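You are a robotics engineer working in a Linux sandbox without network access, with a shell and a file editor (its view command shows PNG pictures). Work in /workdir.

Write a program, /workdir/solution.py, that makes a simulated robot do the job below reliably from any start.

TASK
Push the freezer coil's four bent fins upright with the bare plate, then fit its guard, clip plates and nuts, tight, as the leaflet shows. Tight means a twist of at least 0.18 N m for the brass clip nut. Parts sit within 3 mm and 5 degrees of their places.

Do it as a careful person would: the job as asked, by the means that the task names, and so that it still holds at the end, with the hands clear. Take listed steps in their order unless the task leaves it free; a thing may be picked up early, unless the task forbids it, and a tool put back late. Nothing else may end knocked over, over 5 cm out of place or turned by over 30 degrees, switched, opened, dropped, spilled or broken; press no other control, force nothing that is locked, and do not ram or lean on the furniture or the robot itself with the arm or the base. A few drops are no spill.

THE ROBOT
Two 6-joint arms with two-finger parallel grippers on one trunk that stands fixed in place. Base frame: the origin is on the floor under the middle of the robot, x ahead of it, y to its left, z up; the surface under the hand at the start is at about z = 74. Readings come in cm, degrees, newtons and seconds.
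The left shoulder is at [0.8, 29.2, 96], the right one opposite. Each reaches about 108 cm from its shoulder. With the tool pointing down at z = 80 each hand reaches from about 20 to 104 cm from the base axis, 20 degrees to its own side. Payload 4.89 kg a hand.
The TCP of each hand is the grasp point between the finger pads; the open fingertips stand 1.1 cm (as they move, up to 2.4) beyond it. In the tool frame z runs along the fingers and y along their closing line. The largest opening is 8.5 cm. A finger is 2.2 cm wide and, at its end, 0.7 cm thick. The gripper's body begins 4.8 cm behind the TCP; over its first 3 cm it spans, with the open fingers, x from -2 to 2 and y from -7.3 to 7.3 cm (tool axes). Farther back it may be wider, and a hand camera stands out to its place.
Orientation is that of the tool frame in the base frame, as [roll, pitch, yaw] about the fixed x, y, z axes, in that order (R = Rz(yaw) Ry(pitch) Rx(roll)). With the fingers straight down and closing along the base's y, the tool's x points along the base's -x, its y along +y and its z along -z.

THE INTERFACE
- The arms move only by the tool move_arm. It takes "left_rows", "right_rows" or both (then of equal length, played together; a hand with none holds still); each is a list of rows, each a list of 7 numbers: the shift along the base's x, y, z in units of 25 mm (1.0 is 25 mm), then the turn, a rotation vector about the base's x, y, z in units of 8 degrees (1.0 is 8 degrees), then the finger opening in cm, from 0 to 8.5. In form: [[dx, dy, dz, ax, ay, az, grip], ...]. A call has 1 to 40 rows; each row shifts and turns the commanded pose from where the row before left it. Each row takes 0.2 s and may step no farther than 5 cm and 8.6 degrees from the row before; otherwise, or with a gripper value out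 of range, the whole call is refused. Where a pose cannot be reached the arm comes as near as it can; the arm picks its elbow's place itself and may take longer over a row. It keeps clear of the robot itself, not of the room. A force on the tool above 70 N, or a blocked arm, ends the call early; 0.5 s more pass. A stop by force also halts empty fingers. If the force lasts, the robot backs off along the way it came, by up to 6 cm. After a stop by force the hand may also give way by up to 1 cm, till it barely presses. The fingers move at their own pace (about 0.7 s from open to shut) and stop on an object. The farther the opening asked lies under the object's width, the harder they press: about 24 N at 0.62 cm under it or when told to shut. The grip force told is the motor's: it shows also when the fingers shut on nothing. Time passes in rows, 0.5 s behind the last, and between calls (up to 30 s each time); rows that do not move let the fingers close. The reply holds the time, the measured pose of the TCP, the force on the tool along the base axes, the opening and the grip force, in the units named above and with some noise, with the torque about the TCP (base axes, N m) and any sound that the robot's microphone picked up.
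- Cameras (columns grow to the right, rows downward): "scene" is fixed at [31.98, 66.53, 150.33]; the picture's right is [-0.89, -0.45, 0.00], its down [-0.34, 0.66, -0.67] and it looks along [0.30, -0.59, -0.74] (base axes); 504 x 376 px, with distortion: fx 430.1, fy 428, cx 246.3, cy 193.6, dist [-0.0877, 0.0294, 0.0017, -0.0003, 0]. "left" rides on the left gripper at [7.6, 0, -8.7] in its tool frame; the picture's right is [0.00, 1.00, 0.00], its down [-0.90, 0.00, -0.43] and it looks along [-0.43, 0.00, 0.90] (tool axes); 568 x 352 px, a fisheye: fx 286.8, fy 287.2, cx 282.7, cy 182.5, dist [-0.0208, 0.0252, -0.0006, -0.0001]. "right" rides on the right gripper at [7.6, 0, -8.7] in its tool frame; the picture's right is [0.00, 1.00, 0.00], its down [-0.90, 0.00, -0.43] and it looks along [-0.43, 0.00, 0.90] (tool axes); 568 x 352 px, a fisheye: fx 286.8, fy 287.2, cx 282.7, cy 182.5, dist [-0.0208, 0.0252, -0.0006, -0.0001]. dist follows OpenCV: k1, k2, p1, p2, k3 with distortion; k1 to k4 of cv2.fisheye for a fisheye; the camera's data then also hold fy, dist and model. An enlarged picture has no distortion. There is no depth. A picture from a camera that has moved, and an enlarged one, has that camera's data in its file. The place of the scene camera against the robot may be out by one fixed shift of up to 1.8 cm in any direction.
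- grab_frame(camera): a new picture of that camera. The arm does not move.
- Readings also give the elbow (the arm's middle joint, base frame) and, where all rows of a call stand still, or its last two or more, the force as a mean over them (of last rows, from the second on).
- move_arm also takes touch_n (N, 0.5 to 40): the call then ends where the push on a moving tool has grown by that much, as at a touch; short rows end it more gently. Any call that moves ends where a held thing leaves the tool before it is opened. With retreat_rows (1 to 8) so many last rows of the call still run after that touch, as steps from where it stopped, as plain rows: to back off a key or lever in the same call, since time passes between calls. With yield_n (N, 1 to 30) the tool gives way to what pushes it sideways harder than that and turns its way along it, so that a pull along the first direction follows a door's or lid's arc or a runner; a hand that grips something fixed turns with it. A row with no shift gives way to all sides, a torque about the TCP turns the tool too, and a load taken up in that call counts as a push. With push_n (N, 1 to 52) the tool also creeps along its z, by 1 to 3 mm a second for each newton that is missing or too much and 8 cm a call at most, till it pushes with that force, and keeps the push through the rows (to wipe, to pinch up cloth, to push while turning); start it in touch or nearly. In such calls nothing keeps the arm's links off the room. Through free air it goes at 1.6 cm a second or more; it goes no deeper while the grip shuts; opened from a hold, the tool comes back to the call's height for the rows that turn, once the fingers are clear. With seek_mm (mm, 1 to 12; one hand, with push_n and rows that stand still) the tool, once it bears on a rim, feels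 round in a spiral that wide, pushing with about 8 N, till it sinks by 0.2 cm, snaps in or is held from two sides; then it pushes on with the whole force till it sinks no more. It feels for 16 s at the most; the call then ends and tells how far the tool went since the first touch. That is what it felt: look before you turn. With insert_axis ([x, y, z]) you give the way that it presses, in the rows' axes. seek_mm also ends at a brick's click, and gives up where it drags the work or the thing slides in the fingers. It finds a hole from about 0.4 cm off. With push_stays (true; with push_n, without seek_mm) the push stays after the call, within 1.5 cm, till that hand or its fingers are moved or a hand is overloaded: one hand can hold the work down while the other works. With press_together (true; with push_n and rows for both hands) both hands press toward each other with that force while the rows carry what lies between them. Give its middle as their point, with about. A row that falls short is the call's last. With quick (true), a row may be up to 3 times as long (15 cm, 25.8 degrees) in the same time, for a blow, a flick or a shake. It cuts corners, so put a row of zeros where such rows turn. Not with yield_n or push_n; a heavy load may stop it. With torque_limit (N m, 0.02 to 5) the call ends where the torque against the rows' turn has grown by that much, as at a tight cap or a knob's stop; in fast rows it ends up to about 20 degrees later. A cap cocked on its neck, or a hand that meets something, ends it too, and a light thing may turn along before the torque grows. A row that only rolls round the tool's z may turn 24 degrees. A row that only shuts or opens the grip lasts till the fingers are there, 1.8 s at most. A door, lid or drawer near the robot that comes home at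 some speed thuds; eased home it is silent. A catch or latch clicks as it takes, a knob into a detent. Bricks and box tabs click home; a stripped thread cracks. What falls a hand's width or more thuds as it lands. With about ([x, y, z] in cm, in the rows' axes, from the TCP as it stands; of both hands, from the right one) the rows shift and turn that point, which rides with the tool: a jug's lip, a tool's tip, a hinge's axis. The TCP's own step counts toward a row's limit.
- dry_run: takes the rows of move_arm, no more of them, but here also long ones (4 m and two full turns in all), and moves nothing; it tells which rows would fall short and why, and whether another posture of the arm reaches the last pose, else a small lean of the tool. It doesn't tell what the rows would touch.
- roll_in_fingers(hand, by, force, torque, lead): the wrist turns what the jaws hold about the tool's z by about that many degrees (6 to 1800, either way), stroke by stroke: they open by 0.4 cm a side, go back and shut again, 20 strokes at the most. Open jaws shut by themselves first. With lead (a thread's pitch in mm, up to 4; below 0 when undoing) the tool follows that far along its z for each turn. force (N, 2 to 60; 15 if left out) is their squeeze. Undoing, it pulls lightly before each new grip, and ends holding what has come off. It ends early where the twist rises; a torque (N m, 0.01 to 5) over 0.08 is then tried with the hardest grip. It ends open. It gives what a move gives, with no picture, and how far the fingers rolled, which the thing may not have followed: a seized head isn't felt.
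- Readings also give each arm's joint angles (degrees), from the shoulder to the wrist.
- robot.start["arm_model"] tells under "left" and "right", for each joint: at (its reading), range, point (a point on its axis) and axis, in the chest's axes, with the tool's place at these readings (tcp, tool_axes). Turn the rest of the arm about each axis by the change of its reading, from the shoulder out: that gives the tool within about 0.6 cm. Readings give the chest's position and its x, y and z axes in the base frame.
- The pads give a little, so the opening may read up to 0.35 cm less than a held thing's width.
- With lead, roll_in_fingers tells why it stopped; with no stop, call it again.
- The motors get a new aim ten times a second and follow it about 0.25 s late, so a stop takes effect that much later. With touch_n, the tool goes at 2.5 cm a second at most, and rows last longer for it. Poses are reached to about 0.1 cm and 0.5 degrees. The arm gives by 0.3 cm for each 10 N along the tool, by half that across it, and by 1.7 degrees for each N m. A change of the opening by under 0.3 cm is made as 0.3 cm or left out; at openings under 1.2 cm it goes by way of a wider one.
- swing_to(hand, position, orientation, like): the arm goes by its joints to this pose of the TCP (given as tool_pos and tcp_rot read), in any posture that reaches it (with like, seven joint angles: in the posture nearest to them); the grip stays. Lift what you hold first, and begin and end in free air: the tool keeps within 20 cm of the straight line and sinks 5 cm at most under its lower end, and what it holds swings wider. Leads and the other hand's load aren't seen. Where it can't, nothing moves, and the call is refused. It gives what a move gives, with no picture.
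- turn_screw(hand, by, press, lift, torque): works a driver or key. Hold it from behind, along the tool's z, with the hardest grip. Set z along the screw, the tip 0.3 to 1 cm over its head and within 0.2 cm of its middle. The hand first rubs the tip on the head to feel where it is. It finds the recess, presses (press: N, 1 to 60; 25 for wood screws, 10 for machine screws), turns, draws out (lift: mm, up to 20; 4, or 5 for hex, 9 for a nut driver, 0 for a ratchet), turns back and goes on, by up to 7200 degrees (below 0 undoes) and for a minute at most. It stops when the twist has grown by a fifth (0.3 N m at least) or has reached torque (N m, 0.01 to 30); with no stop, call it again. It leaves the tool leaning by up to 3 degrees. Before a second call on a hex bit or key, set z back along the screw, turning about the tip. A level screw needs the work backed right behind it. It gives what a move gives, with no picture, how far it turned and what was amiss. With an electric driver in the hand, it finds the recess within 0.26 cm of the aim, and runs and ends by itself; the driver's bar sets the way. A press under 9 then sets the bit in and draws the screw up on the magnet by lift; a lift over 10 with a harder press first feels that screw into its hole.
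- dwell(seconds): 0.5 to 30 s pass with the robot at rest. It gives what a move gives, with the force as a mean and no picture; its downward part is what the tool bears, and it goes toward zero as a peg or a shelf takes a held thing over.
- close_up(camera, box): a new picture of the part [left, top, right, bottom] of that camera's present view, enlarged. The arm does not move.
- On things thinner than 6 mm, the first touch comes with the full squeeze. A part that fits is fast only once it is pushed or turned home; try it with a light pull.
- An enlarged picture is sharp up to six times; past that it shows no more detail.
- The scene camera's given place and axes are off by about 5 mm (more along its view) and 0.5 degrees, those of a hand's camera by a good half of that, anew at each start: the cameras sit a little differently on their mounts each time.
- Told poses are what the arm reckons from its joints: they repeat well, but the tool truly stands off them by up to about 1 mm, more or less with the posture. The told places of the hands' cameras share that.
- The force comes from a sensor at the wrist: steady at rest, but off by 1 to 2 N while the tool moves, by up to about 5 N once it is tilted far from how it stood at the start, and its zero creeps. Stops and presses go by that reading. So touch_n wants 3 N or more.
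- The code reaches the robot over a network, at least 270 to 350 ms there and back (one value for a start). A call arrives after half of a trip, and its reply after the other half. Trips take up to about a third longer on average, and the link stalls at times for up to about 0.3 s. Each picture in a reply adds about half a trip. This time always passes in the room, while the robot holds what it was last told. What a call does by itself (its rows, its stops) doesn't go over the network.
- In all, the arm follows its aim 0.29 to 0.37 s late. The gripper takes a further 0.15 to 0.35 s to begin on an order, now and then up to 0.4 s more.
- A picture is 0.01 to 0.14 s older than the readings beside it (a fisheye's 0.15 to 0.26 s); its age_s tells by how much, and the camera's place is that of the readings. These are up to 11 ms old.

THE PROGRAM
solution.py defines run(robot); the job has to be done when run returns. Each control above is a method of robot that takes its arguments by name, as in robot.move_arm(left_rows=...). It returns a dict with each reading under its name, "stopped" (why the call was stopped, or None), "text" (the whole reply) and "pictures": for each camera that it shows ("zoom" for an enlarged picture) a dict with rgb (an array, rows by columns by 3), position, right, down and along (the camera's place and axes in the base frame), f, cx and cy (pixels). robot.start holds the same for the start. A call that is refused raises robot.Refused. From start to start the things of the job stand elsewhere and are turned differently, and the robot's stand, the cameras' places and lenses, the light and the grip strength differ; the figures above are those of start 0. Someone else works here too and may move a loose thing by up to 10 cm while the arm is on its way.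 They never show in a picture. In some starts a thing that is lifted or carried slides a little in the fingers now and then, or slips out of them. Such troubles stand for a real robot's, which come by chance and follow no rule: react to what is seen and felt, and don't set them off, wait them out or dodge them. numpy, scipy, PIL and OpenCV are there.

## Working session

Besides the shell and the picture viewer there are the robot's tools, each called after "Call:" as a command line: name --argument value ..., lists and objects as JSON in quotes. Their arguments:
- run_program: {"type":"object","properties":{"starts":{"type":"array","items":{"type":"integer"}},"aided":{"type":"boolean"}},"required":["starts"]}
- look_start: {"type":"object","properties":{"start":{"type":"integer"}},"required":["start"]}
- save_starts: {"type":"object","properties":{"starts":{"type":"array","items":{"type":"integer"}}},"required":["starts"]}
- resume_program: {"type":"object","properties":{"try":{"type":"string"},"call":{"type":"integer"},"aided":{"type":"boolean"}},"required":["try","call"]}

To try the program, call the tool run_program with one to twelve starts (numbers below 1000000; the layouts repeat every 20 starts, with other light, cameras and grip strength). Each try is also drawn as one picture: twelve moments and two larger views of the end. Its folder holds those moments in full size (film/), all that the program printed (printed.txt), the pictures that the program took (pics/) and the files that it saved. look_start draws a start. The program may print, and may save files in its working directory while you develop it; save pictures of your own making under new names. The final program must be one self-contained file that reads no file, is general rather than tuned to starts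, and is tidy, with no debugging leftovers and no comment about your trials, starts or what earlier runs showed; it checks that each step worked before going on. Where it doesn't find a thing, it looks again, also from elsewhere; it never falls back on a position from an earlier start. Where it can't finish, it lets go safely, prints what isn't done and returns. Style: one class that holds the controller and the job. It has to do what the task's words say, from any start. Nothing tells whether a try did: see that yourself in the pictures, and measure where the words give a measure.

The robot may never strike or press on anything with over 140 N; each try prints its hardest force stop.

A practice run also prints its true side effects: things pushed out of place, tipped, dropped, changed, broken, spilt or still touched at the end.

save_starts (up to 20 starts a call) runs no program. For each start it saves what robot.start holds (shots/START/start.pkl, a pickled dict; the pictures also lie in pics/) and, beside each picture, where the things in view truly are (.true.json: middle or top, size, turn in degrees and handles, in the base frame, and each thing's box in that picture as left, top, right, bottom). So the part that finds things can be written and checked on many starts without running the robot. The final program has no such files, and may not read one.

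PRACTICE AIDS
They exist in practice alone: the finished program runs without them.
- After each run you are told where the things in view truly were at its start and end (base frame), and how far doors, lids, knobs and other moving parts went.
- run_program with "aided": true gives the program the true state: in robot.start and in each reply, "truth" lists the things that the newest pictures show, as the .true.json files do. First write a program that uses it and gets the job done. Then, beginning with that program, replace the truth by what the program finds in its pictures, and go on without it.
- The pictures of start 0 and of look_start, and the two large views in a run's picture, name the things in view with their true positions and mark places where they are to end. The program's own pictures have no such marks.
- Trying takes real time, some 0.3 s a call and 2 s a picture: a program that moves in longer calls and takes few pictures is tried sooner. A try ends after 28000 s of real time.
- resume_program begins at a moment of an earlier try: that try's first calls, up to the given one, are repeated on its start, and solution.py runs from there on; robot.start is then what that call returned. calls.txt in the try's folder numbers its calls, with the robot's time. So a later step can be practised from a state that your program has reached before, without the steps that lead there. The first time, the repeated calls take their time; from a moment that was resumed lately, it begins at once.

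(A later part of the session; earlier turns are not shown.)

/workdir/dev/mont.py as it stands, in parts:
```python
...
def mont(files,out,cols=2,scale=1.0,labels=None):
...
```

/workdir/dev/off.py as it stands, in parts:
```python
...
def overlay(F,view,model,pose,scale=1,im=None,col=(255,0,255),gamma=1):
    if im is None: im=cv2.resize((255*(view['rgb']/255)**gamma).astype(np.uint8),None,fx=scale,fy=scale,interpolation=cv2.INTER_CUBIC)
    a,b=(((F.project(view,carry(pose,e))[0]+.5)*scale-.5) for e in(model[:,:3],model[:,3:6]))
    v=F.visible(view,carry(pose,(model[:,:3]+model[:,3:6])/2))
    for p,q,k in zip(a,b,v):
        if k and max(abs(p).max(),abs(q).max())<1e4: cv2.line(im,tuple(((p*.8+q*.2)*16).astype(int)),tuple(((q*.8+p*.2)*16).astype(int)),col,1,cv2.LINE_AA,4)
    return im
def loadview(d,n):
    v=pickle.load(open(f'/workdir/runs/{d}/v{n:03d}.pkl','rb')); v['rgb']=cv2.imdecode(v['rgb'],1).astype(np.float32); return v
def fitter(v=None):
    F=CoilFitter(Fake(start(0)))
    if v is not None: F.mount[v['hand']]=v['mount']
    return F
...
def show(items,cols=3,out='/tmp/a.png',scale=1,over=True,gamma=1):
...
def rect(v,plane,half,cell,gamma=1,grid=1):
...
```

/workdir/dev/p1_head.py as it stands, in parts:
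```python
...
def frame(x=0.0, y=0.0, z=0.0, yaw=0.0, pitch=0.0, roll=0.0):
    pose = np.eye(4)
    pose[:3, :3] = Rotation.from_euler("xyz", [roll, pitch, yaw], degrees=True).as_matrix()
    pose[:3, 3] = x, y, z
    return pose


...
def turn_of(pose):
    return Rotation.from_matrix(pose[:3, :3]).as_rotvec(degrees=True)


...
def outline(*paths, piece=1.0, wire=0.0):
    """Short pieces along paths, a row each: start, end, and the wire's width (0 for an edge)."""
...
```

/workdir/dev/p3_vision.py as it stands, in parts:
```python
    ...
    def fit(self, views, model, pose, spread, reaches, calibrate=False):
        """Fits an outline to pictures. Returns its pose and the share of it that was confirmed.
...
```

```bash
cd /workdir/dev; cat p3_vision.py p4_coil.py; cat hook.py build.sh off.py truth.py; ls /tmp/*.py; ls ../runs
```

```text
    # ---- Seeing

    def look(self, hand, points=None):
        """An enlarged picture round some points, or of the camera's whole view."""
        lens = self.lens[hand]
        size = np.array(lens["rgb"].shape[1::-1])
        tool = self.tool(hand)
        box = np.array([[40, 0], size - [40, 0]], float)
        if points is not None:
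            camera = tool @ frame(*CAMERA, yaw=90) @ frame(roll=-25.5) @ self.mount[hand]
            rays = carry(inv(camera), points)
            off = np.maximum(norm(rays[:, :2], axis=1, keepdims=True), 1e-6)
            spots = lens["f"] * np.arctan2(off, rays[:, 2:]) * rays[:, :2] / off + [lens["cx"], lens["cy"]]
            low, high = np.clip([spots.min(0), spots.max(0)], *box)
            half = np.maximum((high - low) / 2 + 4, 30)
            box = np.clip([(low + high) / 2 - half, (low + high) / 2 + half], 0, size)
        picture = self.robot.close_up(camera=hand, box=[int(v) for v in box.ravel()])["pictures"]["zoom"]
        camera = np.eye(4)
        camera[:3] = np.column_stack([picture[key] for key in ("right", "down", "along", "position")])
        camera[:3, :3] = Rotation.from_matrix(camera[:3, :3]).as_matrix()
        return {"hand": hand, "tool": tool, "opening": self.opening(hand), "camera": camera,
                "rgb": picture["rgb"].astype(np.float32), "f": picture["f"],
                "centre": np.array([picture["cx"], picture["cy"]])}

    def view_pose(self, target, distance, yaw=0.0, pitch=0.0, ahead=20.0):
        """The tool pose whose camera has a point at a distance, so many degrees ahead of the tool's z."""
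        pose = frame(yaw=yaw, pitch=-pitch) @ DOWN
        ray = np.array([-np.sin(np.radians(ahead)), 0, np.cos(np.radians(ahead))])
        pose[:3, 3] = target - carry(pose, CAMERA + distance * ray)
        return pose

    def project(self, view, points, mount=None):
        """The pixels of points, and their depths."""
        mount = self.mount[view["hand"]] if mount is None else mount
        rays = carry(inv(view["camera"] @ mount), points)
        depth = np.maximum(rays[..., 2:], 0.1)
        return view["f"] * rays[..., :2] / depth + view["centre"], depth[..., 0]

    def visible(self, view, points):
        """Whether points lie in the picture and clear of the gripper."""
        pixels, _ = self.project(view, points)
        seen = ((pixels > 4) & (pixels < np.array(view["rgb"].shape[1::-1]) - 5)).all(-1)
        into_tool = inv(view["tool"])
        eye = (into_tool @ view["camera"] @ self.mount[view["hand"]])[:3, 3]
        rays = carry(into_tool, points) - eye
        gap = view["opening"] / 2
        tip = 2.5 - 1.3 * (gap / 4.25) ** 3
        for x in (2.0, 1.1, 0.0, -1.1):
            share = (x - eye[0]) / np.minimum(rays[..., 0], -1e-6)
            y, z = np.abs(eye[1] + share * rays[..., 1]), eye[2] + share * rays[..., 2]
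            links = (z < tip - 3.7) & (y > gap - 0.3 + np.minimum(z + 2.5, 0))
            pads = (z < tip) & (y > gap - 0.15) & (y < gap + 1.4) & (abs(x) < 1.5)
            seen &= ~((share < 1) & (links | pads | (z < -4.6)))
        return seen

    def sample(self, view, pixels):
        flat = pixels.reshape(-1, pixels.shape[-2], 2).astype(np.float32)
        colours = cv2.remap(view["rgb"], flat, None, cv2.INTER_LINEAR, borderMode=cv2.BORDER_REPLICATE)
        return colours.reshape(*pixels.shape[:-1], 3)

    def plan_view(self, view, plane, half, cell):
        """A picture redrawn on a plane (columns along its x), and where it is valid."""
        x, y = np.meshgrid(*[np.arange(-h, h + cell / 2, cell) for h in half])
        points = carry(plane, np.stack([x, y, 0 * x], -1))
        return self.sample(view, self.project(view, points)[0]), self.visible(view, points)

    def directions(self, image, wire):
        """Which way the edges (or bright wires of a width in pixels) run, as doubled-angle vectors."""
        image = cv2.GaussianBlur(np.log(image + 25), (0, 0), max(0.8, wire / 2))
        if wire:
            grey = image.mean(2) * max(0.8, wire / 2) ** 2 / 4
            xx, yy, xy = (cv2.Sobel(grey, -1, *order) for order in ((2, 0), (0, 2), (1, 1)))
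            field = np.dstack([yy - xx, -2 * xy]) * (xx + yy < 0)[..., None]
            return field / (norm(field, axis=2, keepdims=True) + 0.03)
        gx, gy = cv2.Sobel(image, -1, 1, 0) / 8, cv2.Sobel(image, -1, 0, 1) / 8
        field = np.dstack([(gx * gx - gy * gy).mean(2), (2 * gx * gy).mean(2)])
        return field / ((gx * gx + gy * gy).mean(2)[..., None] + 0.04 ** 2)

    def search(self, view, model, plane, half, yaws, cell, count=1):
        """The best places of a flat outline on a plane, as (score, pose)."""
        margin = norm(model[:, :2], axis=1).max() + 2 * cell
        pad = int(np.ceil(margin / cell))
        half = np.ceil(np.array(half) / cell) * cell
        image, valid = self.plan_view(view, plane, half + pad * cell, cell)
        field = self.directions(image, model[0, 6] / cell) * valid[..., None]
        field = cv2.GaussianBlur(field.astype(np.float32), (0, 0), 0.8)
        shares = np.linspace(0.1, 0.9, 9)[:, None, None]
        scores = []
        for yaw in yaws:
            a, b = carry(frame(yaw=yaw), model[:, :3]), carry(frame(yaw=yaw), model[:, 3:6])
            angle = 2 * np.arctan2(b[:, 1] - a[:, 1], b[:, 0] - a[:, 0])
            weights = -np.column_stack([np.cos(angle), np.sin(angle)]) / (len(model) * len(shares))
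            spots = np.rint((a + shares * (b - a)) / cell).astype(int) + pad
            template = np.zeros((2 * pad + 1, 2 * pad + 1, 2), np.float32)
            np.add.at(template, (spots[..., 1], spots[..., 0]), weights)
            scores.append(cv2.matchTemplate(field, template, cv2.TM_CCORR))
        scores, found = np.array(scores), []
        for _ in range(count):
            turn, row, column = np.unravel_index(scores.argmax(), scores.shape)
            place = frame(column * cell - half[0], row * cell - half[1], 0, yaws[turn])
            found.append((scores.max(), plane @ place))
            near = pad // 2 + 1
            scores[:, max(0, row - near):row + near, max(0, column - near):column + near] = -1
        return found

    def trace(self, view, model, pose, reach):
        """Finds each visible piece of an outline within reach (cm) of where the pose puts it.

        Returns the pieces' middles on the thing, and their pixels, normals and contrasts.
        """
        middles = (model[:, :3] + model[:, 3:6]) / 2
        seen = self.visible(view, carry(pose, middles))
        model, middles = model[seen], middles[seen]
        if not len(model):
            return middles, np.zeros((0, 2)), np.zeros((0, 2)), np.zeros(0)
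        a, b = (self.project(view, carry(pose, ends))[0] for ends in (model[:, :3], model[:, 3:6]))
        centres, depth = self.project(view, carry(pose, middles))
        scale = view["f"] / np.median(depth)
        normals = (b - a)[:, ::-1] * [-1, 1] / (norm(b - a, axis=1, keepdims=True) + 1e-9)
        reach = max(reach * scale, 2.0)
        span = np.ceil(reach + 4 + 1.5 * scale * model[:, 6].max())
        steps = np.arange(-span, span + 0.1, 0.5)
        lines = a[:, None] + np.linspace(0.1, 0.9, 7)[:, None] * (b - a)[:, None]
        profiles = self.sample(view, lines[:, :, None] + steps[:, None] * normals[:, None, None]).mean(1)
        answers = 4 * norm(gaussian_filter1d(profiles, 1.8, axis=1, order=1), axis=2)
        for wire in set(model[:, 6]) - {0.0}:
            chosen, width = model[:, 6] == wire, max(1.6, 0.9 * wire * scale)
            answers[chosen] = -3 * width ** 2 * gaussian_filter1d(profiles[chosen].mean(2), width, order=2)
        peaks = (answers > np.roll(answers, 1, 1)) & (answers >= np.roll(answers, -1, 1)) & (abs(steps) <= reach)
        merit = np.where(peaks, answers, 0) * np.exp(-(steps / reach) ** 2)
        best, each = merit.argmax(1).clip(1, len(steps) - 2), np.arange(len(model))
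        before, peak, after = (answers[each, best + k] for k in (-1, 0, 1))
        offsets = steps[best] + 0.25 * (before - after) / np.minimum(before - 2 * peak + after, -1e-6)
        return middles, centres + offsets[:, None] * normals, normals, np.where(merit.max(1) > 0, peak, 0)

    def fit(self, views, model, pose, spread, reaches, calibrate=False):
        """Fits an outline to pictures. Returns its pose and the share of it that was confirmed.

        spread is the doubt about the given pose along and about its own axes. With calibrate
        the camera's seat on the hand is fitted too.
        """
        hand = views[0]["hand"]
        spread, step = np.array(spread, float), np.zeros(6)
        if calibrate:
            spread = np.r_[spread, 0.4, 0.4, 0.4, 0.3, 0.3, 0.3]
            step = np.r_[step, self.mount[hand][:3, 3], turn_of(self.mount[hand])]

        def misses(step):
            mount = nudge(step[6:]) if calibrate else None
            placed = pose @ nudge(step)
            return np.concatenate([((self.project(view, carry(placed, points), mount)[0] - pixels)
                                    * normals).sum(1) for view, (points, pixels, normals, _) in zip(views, traces)])

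        for reach in reaches:
            traces = [self.trace(view, model, pose @ nudge(step), reach) for view in views]
            clear = np.concatenate([trace[3] for trace in traces]) > 8
            if clear.sum() < 6:
                return pose, 0.0
            pixel = norm(views[0]["camera"][:3, 3] - pose[:3, 3]) / views[0]["f"]
            scale = max(0.6, 0.25 * reach / pixel)
            for _ in range(4):
                now = misses(step)
                slopes = np.column_stack([(misses(step + 1e-4 * unit) - now) / 1e-4 for unit in np.eye(len(step))])
                weighted = slopes.T * clear / (scale ** 2 + now ** 2)
                step = step - np.linalg.solve(weighted @ slopes + np.diag(spread ** -2.0),
                                              weighted @ now + step / spread ** 2)
            if calibrate:
                self.mount[hand] = nudge(step[6:])
        confirmed = clear & (abs(misses(step)) < max(1.2, 0.04 / pixel))
        return pose @ nudge(step), confirmed.sum() / max(len(confirmed), 0.4 * len(model) * len(views))

    def corners(self, pose, model, margin=1.0):
        """Points round an outline, to frame it in a picture."""
        low, high = model[:, :3].min(0) - margin, model[:, :3].max(0) + margin
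        return carry(pose, [(x, y, 0) for x in np.linspace(low[0], high[0], 3)
                            for y in np.linspace(low[1], high[1], 3)])

    # ---- The coil

    def spot_coil(self, hand):
        """The coil's rough pose, from high above the bench."""
        for x, y in ((44, 0), (58, 0), (44, 25), (44, -25), (58, 25), (58, -25), (34, 0)):
            self.travel(hand, frame(x, y, 114) @ DOWN, 105)
            view = self.look(hand)
            plane = frame(x + 14, y, FLANGE_HEIGHT)
            for _, pose in self.search(view, FLANGES, plane, (26, 26), np.arange(-44, 45, 2.0), 0.25, 2):
                near = self.look(hand, self.corners(pose, FLANGES, 2))
                pose, share = self.fit([near], FLANGES, pose, (1, 1, 1, 0.5, 0.5, 2), (0.8, 0.4, 0.2))
                if share > 0.6 and self.fit([near], FINS, pose, [0.05] * 6, (0.15,))[1] > 0.3:
                    return pose
        raise Unfinished("the coil was not found")

    def survey(self, hand):
        """Measures the coil's pose and the camera's seat from views all round."""
        coil = next(iter(self.coil.values())) if self.coil else self.spot_coil(hand)
        views = []
        for side, yaw, pitch, distance in ((0, 0, 0, 33), (-10, 0, 0, 23), (10, 0, 0, 23), (0, 30, 15, 28),
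                                           (0, 85, 0, 30), (0, 0, -18, 30), (0, -85, 0, 30)):
            self.travel(hand, self.view_pose(carry(coil, (0, side, 0)), distance, yaw_of(coil) + yaw, pitch), 94)
            views.append(self.look(hand, self.corners(coil, FLANGES, 1.5)))
            level = frame(*coil[:2, 3], FLANGE_HEIGHT, yaw_of(coil))
            if len(views) == 1:
                level = self.search(views[0], FLANGES, level, (2.5, 2.5), np.arange(-3, 3.1), 0.15)[0][1]
            coil, _ = self.fit(views, FLANGES, level, (1, 1, 0.2, 0.1, 0.1, 1), (0.6, 0.3), True)
        coil, share = self.fit(views, COIL, coil, (1, 1, 0.2, 0.1, 0.1, 1), (0.15, 0.1), True)
        if share < 0.6:
            raise Unfinished(f"the coil could not be measured with the {hand} camera")
        self.coil[hand] = coil


# ======== development hooks
import pickle, base64, time
from PIL import Image as _Im
np.set_printoptions(precision=2,suppress=True,linewidth=170)
class Dev(CoilFitter):
    def __init__(s,robot,saved=None):
        s.logf=open('log.txt','w'); s.nv=0; s.calls=0; s.views=[]
        class W:
            def __getattr__(w,k):
                a=getattr(robot,k)
                if k=='Refused' or not callable(a): return a
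                def f(**kw):
                    s.calls+=1; r=a(**kw)
                    if k!='close_up' and k!='grab_frame':
                        h=kw.get('hand') or ('left' if 'left_rows' in kw else 'right')
                        opts={a:b for a,b in kw.items() if not a.endswith('_rows') and a!='hand'}
                        extra=[l for l in r['text'].split('\n') if not l.startswith(('time_s','left_','right_','chest','left joints','right joints'))]
                        if k!='dry_run': s.log('   .',k[:4],h[0],opts or '',np.array(r[h+'_tool_pos']),np.array(r[h+'_tcp_rot']),'F',r[h+'_contact_force'],'T',r[h+'_ft_torque'],'op',r[h+'_opening'],r[h+'_gripper_force'],r['stopped'] or '',extra or '')
                    return r
                return f
        if saved:
            s.__dict__.update(pickle.loads(base64.b64decode(saved))); s.robot=W(); s.state=dict(robot.start)
            for l in s.lens.values(): l['rgb']=np.zeros(l['rgb'],np.uint8)
        else: super().__init__(W())
    def log(s,*a): print(s.calls,'%.0fs'%getattr(s,'state',{}).get('time_s',0),*a,file=s.logf,flush=True)
    def checkpoint(s,name):
        d={k:v for k,v in s.__dict__.items() if k not in('robot','state','logf','views')}
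        d['lens']={h:{**{k:l[k] for k in('f','cx','cy')},'rgb':l['rgb'].shape} for h,l in s.lens.items()}
        open(f'ck_{name}.txt','w').write(base64.b64encode(pickle.dumps(d)).decode()); s.log('CHECKPOINT',name)
    def look(s,hand,points=None):
        v=super().look(hand,points); s.nv+=1; v['n']=s.nv
        pickle.dump({**v,'rgb':cv2.imencode('.png',v['rgb'].astype(np.uint8))[1],'mount':s.mount[hand],'coil':s.coil.get(hand)},open(f'v{s.nv:03d}.pkl','wb'))
        s.log('look',hand,s.nv); return v
    def fit(s,views,model,pose,spread,reaches,calibrate=False):
        P,sh=super().fit(views,model,pose,spread,reaches,calibrate)
        name=([k for k,v in globals().items() if v is model and k.isupper()]+['?'])[0]
        d=inv(pose)@P
        s.log('fit',name,[v['n'] for v in views],'share %.2f'%sh,'at',P[:3,3],'yaw %.2f'%yaw_of(P),'step',d[:3,3],turn_of(d),('mount '+str(s.mount[views[0]['hand']][:3,3])+str(turn_of(s.mount[views[0]['hand']]))) if calibrate else '')
        pickle.dump((name,model,P),open(f'f{views[-1]["n"]:03d}.pkl','ab'))
        return P,sh
    def search(s,view,model,*a,**k):
        r=super().search(view,model,*a,**k)
        s.log('search',view['n'],[(round(float(c),2),np.round(p[:2,3],1).tolist(),round(yaw_of(p))) for c,p in r]); return r
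#!/bin/bash
# usage: build.sh experiment.py [checkpoint file]
cd /workdir
{ cat dev/p[0-9]_*.py dev/hook.py; if [ -n "$2" ]; then echo "SAVED='$(cat $2)'"; else echo "SAVED=None"; fi; cat $1; } > solution.py
python3 -m py_compile solution.py
import sys,os; sys.path.insert(0,'/workdir/dev'); os.chdir('/workdir')
import glob,pickle,time
src=''.join(open(f).read() for f in sorted(glob.glob('/workdir/dev/p[0-9]_*.py')))
exec(compile(src,'core','exec'))
from truth import things,start
from mont import mont
np.set_printoptions(precision=2,suppress=True,linewidth=170)
class Fake:
    def __init__(s,st): s.start=st
def startview(F,st,h):
    p=st['pictures'][h];f=250.;c=np.array([360,200.])
    K=np.array([[p['f'],0,p['cx']],[0,p['fy'],p['cy']],[0,0,1]])
    m=cv2.fisheye.initUndistortRectifyMap(K,np.array(p['dist']),np.eye(3),np.array([[f,0,c[0]],[0,f,c[1]],[0,0,1]]),(720,380),cv2.CV_32FC1)
    cam=np.eye(4);cam[:3]=np.column_stack([p[k] for k in('right','down','along','position')]);cam[:3,:3]=Rotation.from_matrix(cam[:3,:3]).as_matrix()
    return dict(hand=h,tool=F.tool(h),opening=8.5,camera=cam,rgb=cv2.remap(p['rgb'],*m,cv2.INTER_LINEAR,borderMode=cv2.BORDER_REPLICATE).astype(np.float32),f=f,centre=c)
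def overlay(F,view,model,pose,scale=1,im=None,col=(255,0,255),gamma=1):
    if im is None: im=cv2.resize((255*(view['rgb']/255)**gamma).astype(np.uint8),None,fx=scale,fy=scale,interpolation=cv2.INTER_CUBIC)
    a,b=(((F.project(view,carry(pose,e))[0]+.5)*scale-.5) for e in(model[:,:3],model[:,3:6]))
    v=F.visible(view,carry(pose,(model[:,:3]+model[:,3:6])/2))
    for p,q,k in zip(a,b,v):
        if k and max(abs(p).max(),abs(q).max())<1e4: cv2.line(im,tuple(((p*.8+q*.2)*16).astype(int)),tuple(((q*.8+p*.2)*16).astype(int)),col,1,cv2.LINE_AA,4)
    return im
def loadview(d,n):
    v=pickle.load(open(f'/workdir/runs/{d}/v{n:03d}.pkl','rb')); v['rgb']=cv2.imdecode(v['rgb'],1).astype(np.float32); return v
def fitter(v=None):
    F=CoilFitter(Fake(start(0)))
    if v is not None: F.mount[v['hand']]=v['mount']
    return F
def fits(d,n):
    out=[]
    try:
        f=open(f'/workdir/runs/{d}/f{n:03d}.pkl','rb')
        while True: out.append(pickle.load(f))
    except (EOFError,FileNotFoundError): return out
def show(items,cols=3,out='/tmp/a.png',scale=1,over=True,gamma=1):
    ims=[]
    for d,n in items:
        v=loadview(d,n);F=fitter(v);im=(255*(v['rgb']/255)**gamma).astype(np.uint8)
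        if over:
            last={}
            for name,m,P in fits(d,n): last[name]=(m,P)
            for m,P in last.values(): im=overlay(F,v,m,P,im=im)
        ims.append(im)
    mont(ims,out,cols,scale,[f'{d} {n}' for d,n in items])
def rect(v,plane,half,cell,gamma=1,grid=1):
    im=fitter(v).plan_view(v,plane,half,cell)[0]; im=(255*(im/255)**gamma).astype(np.uint8).copy()
    if grid:
        xs=np.arange(-(half[0]//grid)*grid,half[0],grid);ys=np.arange(-(half[1]//grid)*grid,half[1],grid)
        for a in xs:
            x=int(round((a+half[0])/cell)); cv2.putText(im,f'{a:g}',(x+1,10),0,.33,(255,0,0))
            for b in ys: cv2.drawMarker(im,(x,int(round((b+half[1])/cell))),(255,0,0),0,3)
        for b in ys: cv2.putText(im,f'{b:g}',(0,int(round((b+half[1])/cell))-1),0,.33,(255,0,0))
    return im
import pickle,json,numpy as np
def things(i):
    T={}
    for c in ['scene','left','right']:
        for t in json.load(open(f'/workdir/shots/{i}/pics/000_{c}.true.json'))['things']:
            T[(t['name'],tuple(t['centre']))]=t
    return [t for k,t in sorted(T.items())]
def start(i): return pickle.load(open(f'/workdir/shots/{i}/start.pkl','rb'))
/tmp/e.py
/tmp/s.py
002_start0
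003_start0
004_start0
005_start0
005_start13
005_start7
006_start0
007_start17
007_start5
007_start7
008_start7
009_start7
010_start7
```

```bash
cd /workdir; cat /tmp/e.py; cat dev/mont.py; tail -40 runs/010_start7/log.txt | cut -c1-220; cat > /tmp/s.py <<'E'
exec(open('/workdir/dev/off.py').read())
show([('010_start7',n) for n in (21,22,23,24,25,26)],3,gamma=.8)
E
python3 /tmp/s.py
```

```text
def run(robot):
    s=Dev(robot,SAVED); h='right'; C=s.coil[h]; Y=yaw_of(C)
    def v(h,p,d,yaw,pitch,r,ahead=15,height=108):
        s.travel(h,s.view_pose(carry(s.coil[h],p),d,Y+yaw,pitch,ahead),height); s.look(h,carry(s.coil[h],np.array(p)+[(a,b,0) for a in(-r,r) for b in(-r,r)]))
    v(h,(-11.5,-30.5,-3.7),30,0,0,4,5); v(h,(-11.5,-30.5,-3.7),32,-60,25,4,10)
    v(h,(3,-21.5,-4),30,0,-10,8,8);v(h,(3,-30.5,-4),34,90,50,8,8)
    s.park(h); h='left'
    v(h,(0,12,0),24,0,-18,11,18,100); v(h,(-6,12,0),24,-90,50,5,10,100); v(h,(3.6,33.6,-6.8),26,0,-18,14,18,100); v(h,(3.6,33.6,-6.8),22,0,45,5,15,100)
import sys
from PIL import Image, ImageDraw
def mont(files,out,cols=2,scale=1.0,labels=None):
    ims=[Image.open(f).convert('RGB') if isinstance(f,str) else Image.fromarray(f) for f in files]
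    ims=[i.resize((int(i.width*scale),int(i.height*scale)),Image.LANCZOS) if scale!=1 else i for i in ims]
    w=max(i.width for i in ims);h=max(i.height for i in ims)
    rows=(len(ims)+cols-1)//cols
    M=Image.new('RGB',(w*cols,h*rows))
    for k,i in enumerate(ims):
        M.paste(i,((k%cols)*w,(k//cols)*h))
        t=labels[k] if labels else (files[k][-28:] if isinstance(files[k],str) else str(k))
        ImageDraw.Draw(M).text(((k%cols)*w+3,(k//cols)*h+3),t,fill=(255,0,255))
    M.save(out)
if __name__=='__main__':
    mont(sys.argv[4:],sys.argv[1],int(sys.argv[2]),float(sys.argv[3]))
55 117s    . move r  [ 32.4   10.7  107.97] [ 180.    -0.3 -171. ] F [0.1, -0.4, -0.4] T [0.05, 0.02, -0.02] op 0.2 38.7  
56 119s    . move r  [ 43.14 -10.42 108.01] [ 180.    -0.3 -171. ] F [-0.2, 0.1, 0.0] T [-0.04, -0.01, 0.01] op 0.2 38.8  
57 122s    . move r  [ 43.12 -10.43  99.29] [ 180.    -0.3 -171. ] F [0.2, -0.5, -0.1] T [0.06, 0.05, -0.02] op 0.2 38.5  
58 124s look right 21
59 124s    . move r  [ 43.15 -10.44 107.99] [ 180.    -0.3 -171. ] F [0.0, -0.6, -0.7] T [0.09, 0.02, -0.02] op 0.2 38.2  
60 127s    . move r  [ 33.33  -5.14 107.99] [-180.   25.  129.] F [0.1, -1.4, -0.5] T [0.18, 0.04, 0.05] op 0.2 37.5  
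61 130s    . move r  [33.29 -5.18 99.58] [-180.   25.  129.] F [-0.4, -1.1, 0.0] T [0.17, -0.01, 0.07] op 0.2 38.7  
62 132s look right 22
63 132s    . move r  [ 33.32  -5.13 107.99] [-180.   25.  129.] F [-0.4, -1.2, -0.8] T [0.14, -0.03, 0.06] op 0.2 38.2  
64 135s    . move r  [ 58.14   0.95 107.94] [ 179.8  -10.  -171.2] F [-0.1, -0.4, -0.5] T [0.03, -0.01, -0.03] op 0.2 38.7  
65 138s    . move r  [58.17  0.99 97.81] [ 179.8  -10.  -171.2] F [0.3, -0.3, 0.1] T [0.04, 0.04, -0.02] op 0.2 38.7  
66 141s look right 23
67 141s    . move r  [ 58.12   0.94 107.96] [ 179.8  -10.  -171.2] F [0.5, -0.3, -0.6] T [0.02, 0.1, -0.05] op 0.2 38.5  
68 143s    . move r  [ 55.08 -26.04 108.04] [179.9  50.  -81.4] F [-1.3, 0.4, 0.5] T [-0.13, -0.17, -0.11] op 0.2 38.3  
69 148s    . move r  [ 55.09 -26.01  95.98] [-180.    49.7  -81.2] F [-1.4, 0.3, 0.8] T [-0.16, -0.18, -0.1] op 0.2 38.4  
70 150s look right 24
71 150s    . move r  [ 55.1  -26.04 105.  ] [-180.    49.8  -81.2] F [-1.3, 0.4, 0.2] T [-0.12, -0.18, -0.1] op 0.2 38.5  
72 153s    . move r  [ 39.92 -27.35 109.95] [-179.9    0.  -179.6] F [0.3, -0.2, -0.4] T [0.04, 0.04, -0.02] op 0.2 38.3  
73 158s    . move l  [ 47.74  33.19 100.02] [-179.9  -18.  -171.6] F [0.7, 0.0, -0.4] T [-0.02, 0.15, -0.02] op 8.53 0.0  
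74 162s    . move l  [47.69 33.15 95.32] [-179.9  -18.  -171.6] F [1.4, -0.8, -0.4] T [0.08, 0.19, -0.07] op 8.53 0.0  
75 164s look left 25
76 164s    . move l  [ 47.7   33.17 100.03] [-179.9  -18.  -171.6] F [1.0, -0.3, -0.9] T [0.03, 0.17, -0.04] op 8.53 0.1  
77 166s    . move l  [35.88 40.67 99.99] [179.8  49.6  98.5] F [-1.8, -1.2, 1.4] T [0.25, -0.09, 0.17] op 8.53 0.2  
78 171s    . move l  [35.83 40.67 94.19] [179.9  49.9  98.5] F [-2.0, -1.6, 1.7] T [0.32, -0.11, 0.23] op 8.53 0.1  
79 173s look left 26
80 173s    . move l  [ 35.84  40.69 100.02] [179.9  49.9  98.5] F [-2.0, -1.2, 1.2] T [0.23, -0.11, 0.2] op 8.53 0.0  
81 175s    . move l  [ 48.05  55.09 100.04] [-179.9  -18.3 -171.8] F [0.6, -0.4, -0.9] T [0.05, 0.16, -0.03] op 8.53 0.1  
82 180s    . move l  [47.89 55.09 90.5 ] [-179.9  -18.3 -171.8] F [0.9, -0.2, -0.1] T [0.02, 0.14, -0.03] op 8.53 0.0  
83 182s look left 27
84 182s    . move l  [47.9  55.11 99.98] [-179.9  -18.3 -171.8] F [0.8, -0.2, -1.1] T [0.01, 0.17, -0.04] op 8.53 0.2  
85 185s    . move l  [36.05 53.38 99.98] [ 180.    44.8 -171.6] F [-1.5, 0.5, 1.2] T [0.04, -0.08, -0.02] op 8.53 0.0  
86 188s    . move l  [36.05 53.34 99.35] [ 180.    44.8 -171.6] F [-1.6, 0.8, 1.7] T [-0.01, -0.04, -0.05] op 8.53 0.0  ["left hand out of reach, approached as far as the arm can: row 1 (row 1: the arm would meet the rob
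```

View /workdir/start0/pics/000_scene.png

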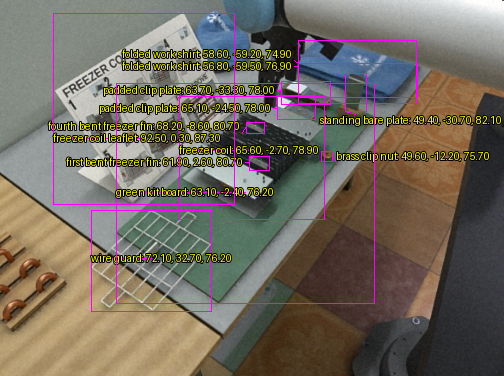

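View /tmp/a.png

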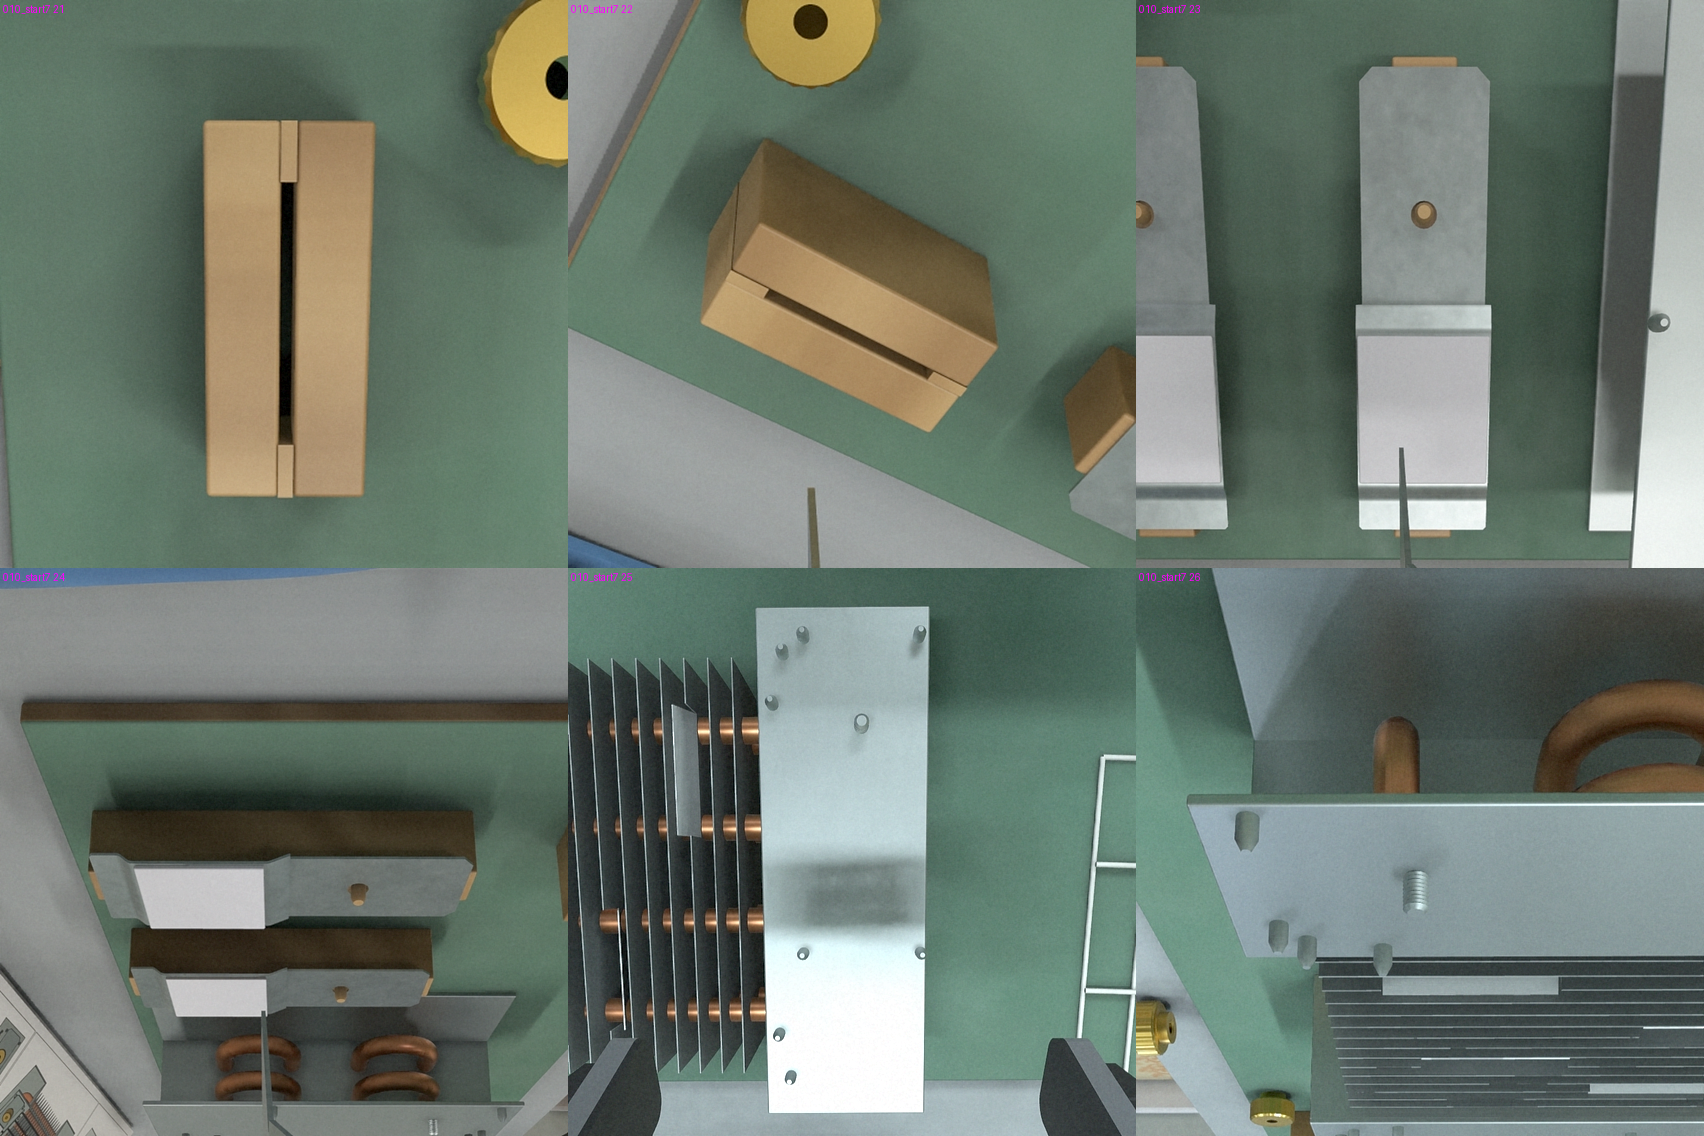

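```bash
cd /workdir; cat > /tmp/s.py <<'E'
exec(open('/workdir/dev/off.py').read())
d='010_start7'
v=loadview(d,21);C=v['coil'];ims=[]
for z in (-3.7,):
  for n in (21,22):
    v=loadview(d,n); ims.append(rect(v,C@frame(-11.5,-30.5,z),(4,2.5),0.01,grid=.5))
v=loadview(d,23); ims.append(rect(v,C@frame(-0,-21.5,-4.1),(4.8,3),0.012,grid=.5))
ims.append(rect(v,C@frame(7,-21.5,-4.1),(4.8,3),0.012,grid=.5))
mont(ims,'/tmp/a.png',2)
E
python3 /tmp/s.py
```

```text
(no output)
```

View /tmp/a.png

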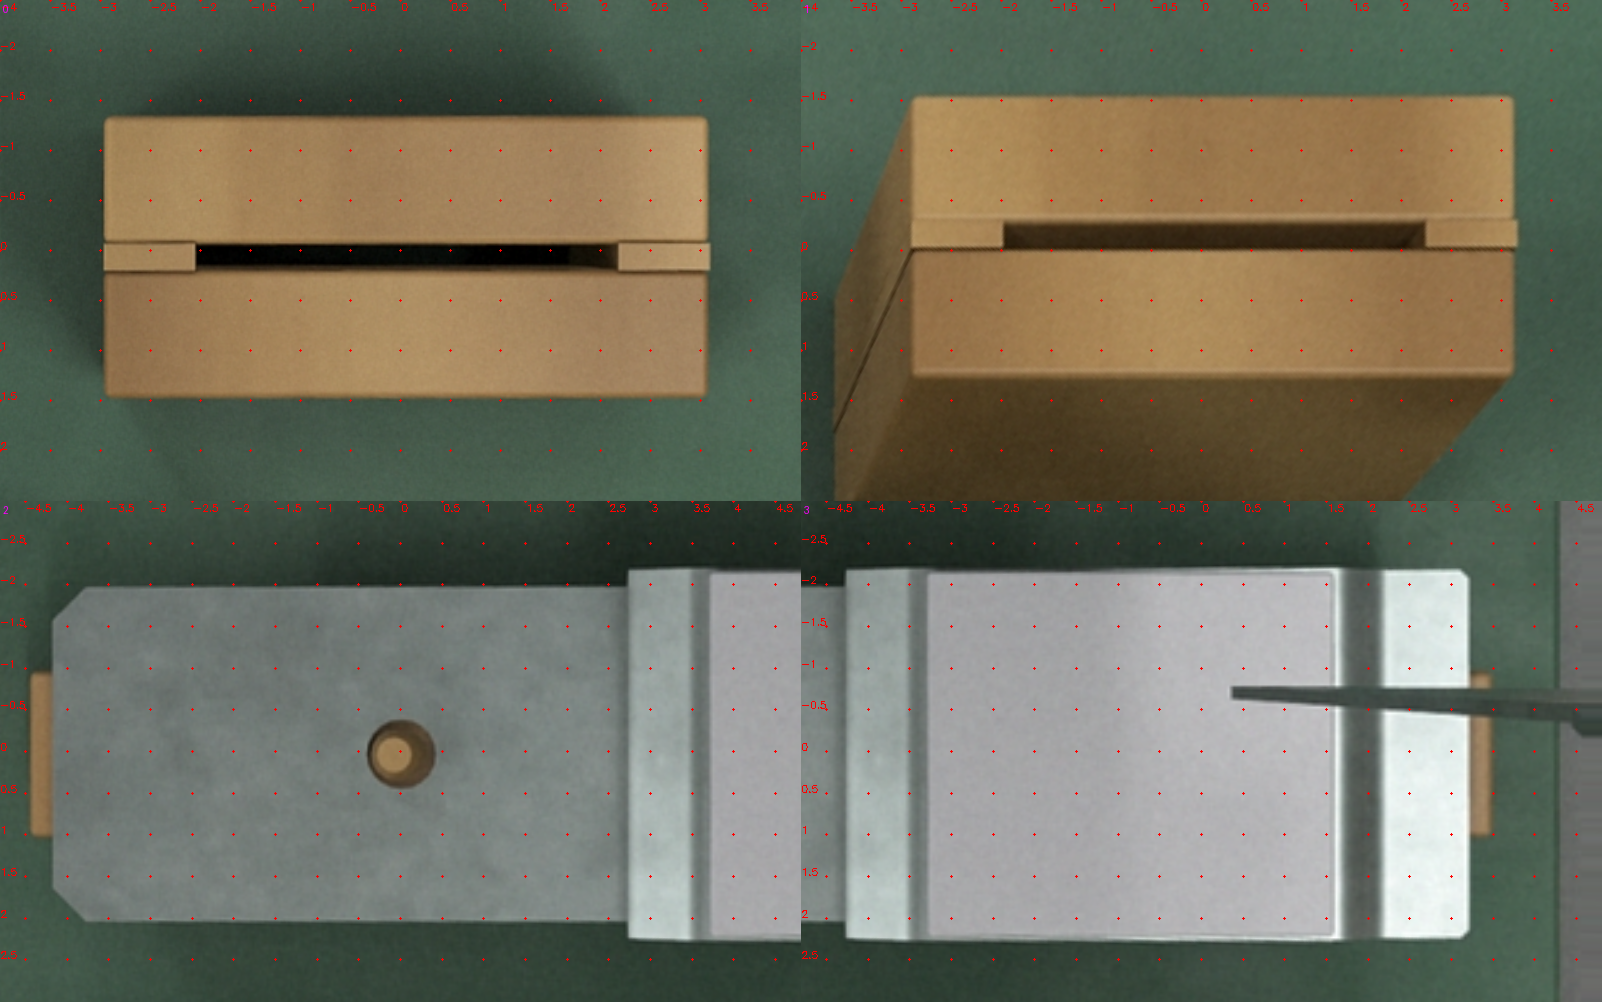

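```bash
cd /workdir; cat > /tmp/s.py <<'E'
exec(open('/workdir/dev/off.py').read())
def box(x,y,z=0): return [(-x,-y,z),(x,-y,z),(x,y,z),(-x,y,z),(-x,-y,z)]
HOLDER=outline(box(3.02,1.4),box(2.11,0.14),piece=0.5)
CLIP=outline([(2.7,-2,.1),(-3.78,-2,.1),(-4.17,-1.61,.1),(-4.17,1.61,.1),(-3.78,2,.1),(2.7,2,.1)],
  *[[(2.8,s*2.21,.1),(3.45,s*2.21,.1)] for s in(1,-1)],*[[(3.8,s*2.21,.48),(8.55,s*2.21,.48)] for s in(1,-1)],
  [(9.2,-2.21,.1),(10.2,-2.21,.1),(10.2,2.21,.1),(9.2,2.21,.1)],[(3.7,-2.1,.53),(3.7,2.1,.53)],piece=.7)
d='010_start7'
vs=[loadview(d,n) for n in(21,22)];F=fitter(vs[0]);C=vs[0]['coil']
P,sh=F.fit(vs,HOLDER,C@frame(-11.5,-30.5,-3.7),(.5,.5,.5,.1,.1,1),(.4,.2,.1));print(sh,(inv(C)@P)[:3,3],turn_of(inv(C)@P))
ims=[overlay(F,v,HOLDER,P) for v in vs]
vs=[loadview(d,n) for n in(23,24)]
for y in(-21.5,-30.5):
  P,sh=F.fit(vs,CLIP,C@frame(0,y,-4.2),(.5,.5,.5,.5,.5,1),(.4,.2,.1));print(sh,(inv(C)@P)[:3,3],turn_of(inv(C)@P))
  ims+=[overlay(F,v,CLIP,P) for v in vs]
ims[4]=rect(vs[1],P@frame(3,2.2,0,roll=90),(8,2),.028,grid=.5)
ims[5]=rect(vs[1],P@frame(3,-2.2,0,roll=90),(8,2),.028,grid=.5)
mont(ims,'/tmp/a.png',3)
E
python3 /tmp/s.py
```

```text
0.8611111111111112 [-11.46 -30.44  -3.37] [ 0.04  0.03 -0.05]
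0.8181818181818182 [  0.04 -21.47  -4.06] [1.18 0.18 0.01]
0.7951807228915663 [  0.03 -30.43  -4.03] [ 0.46 -0.34  0.11]
```

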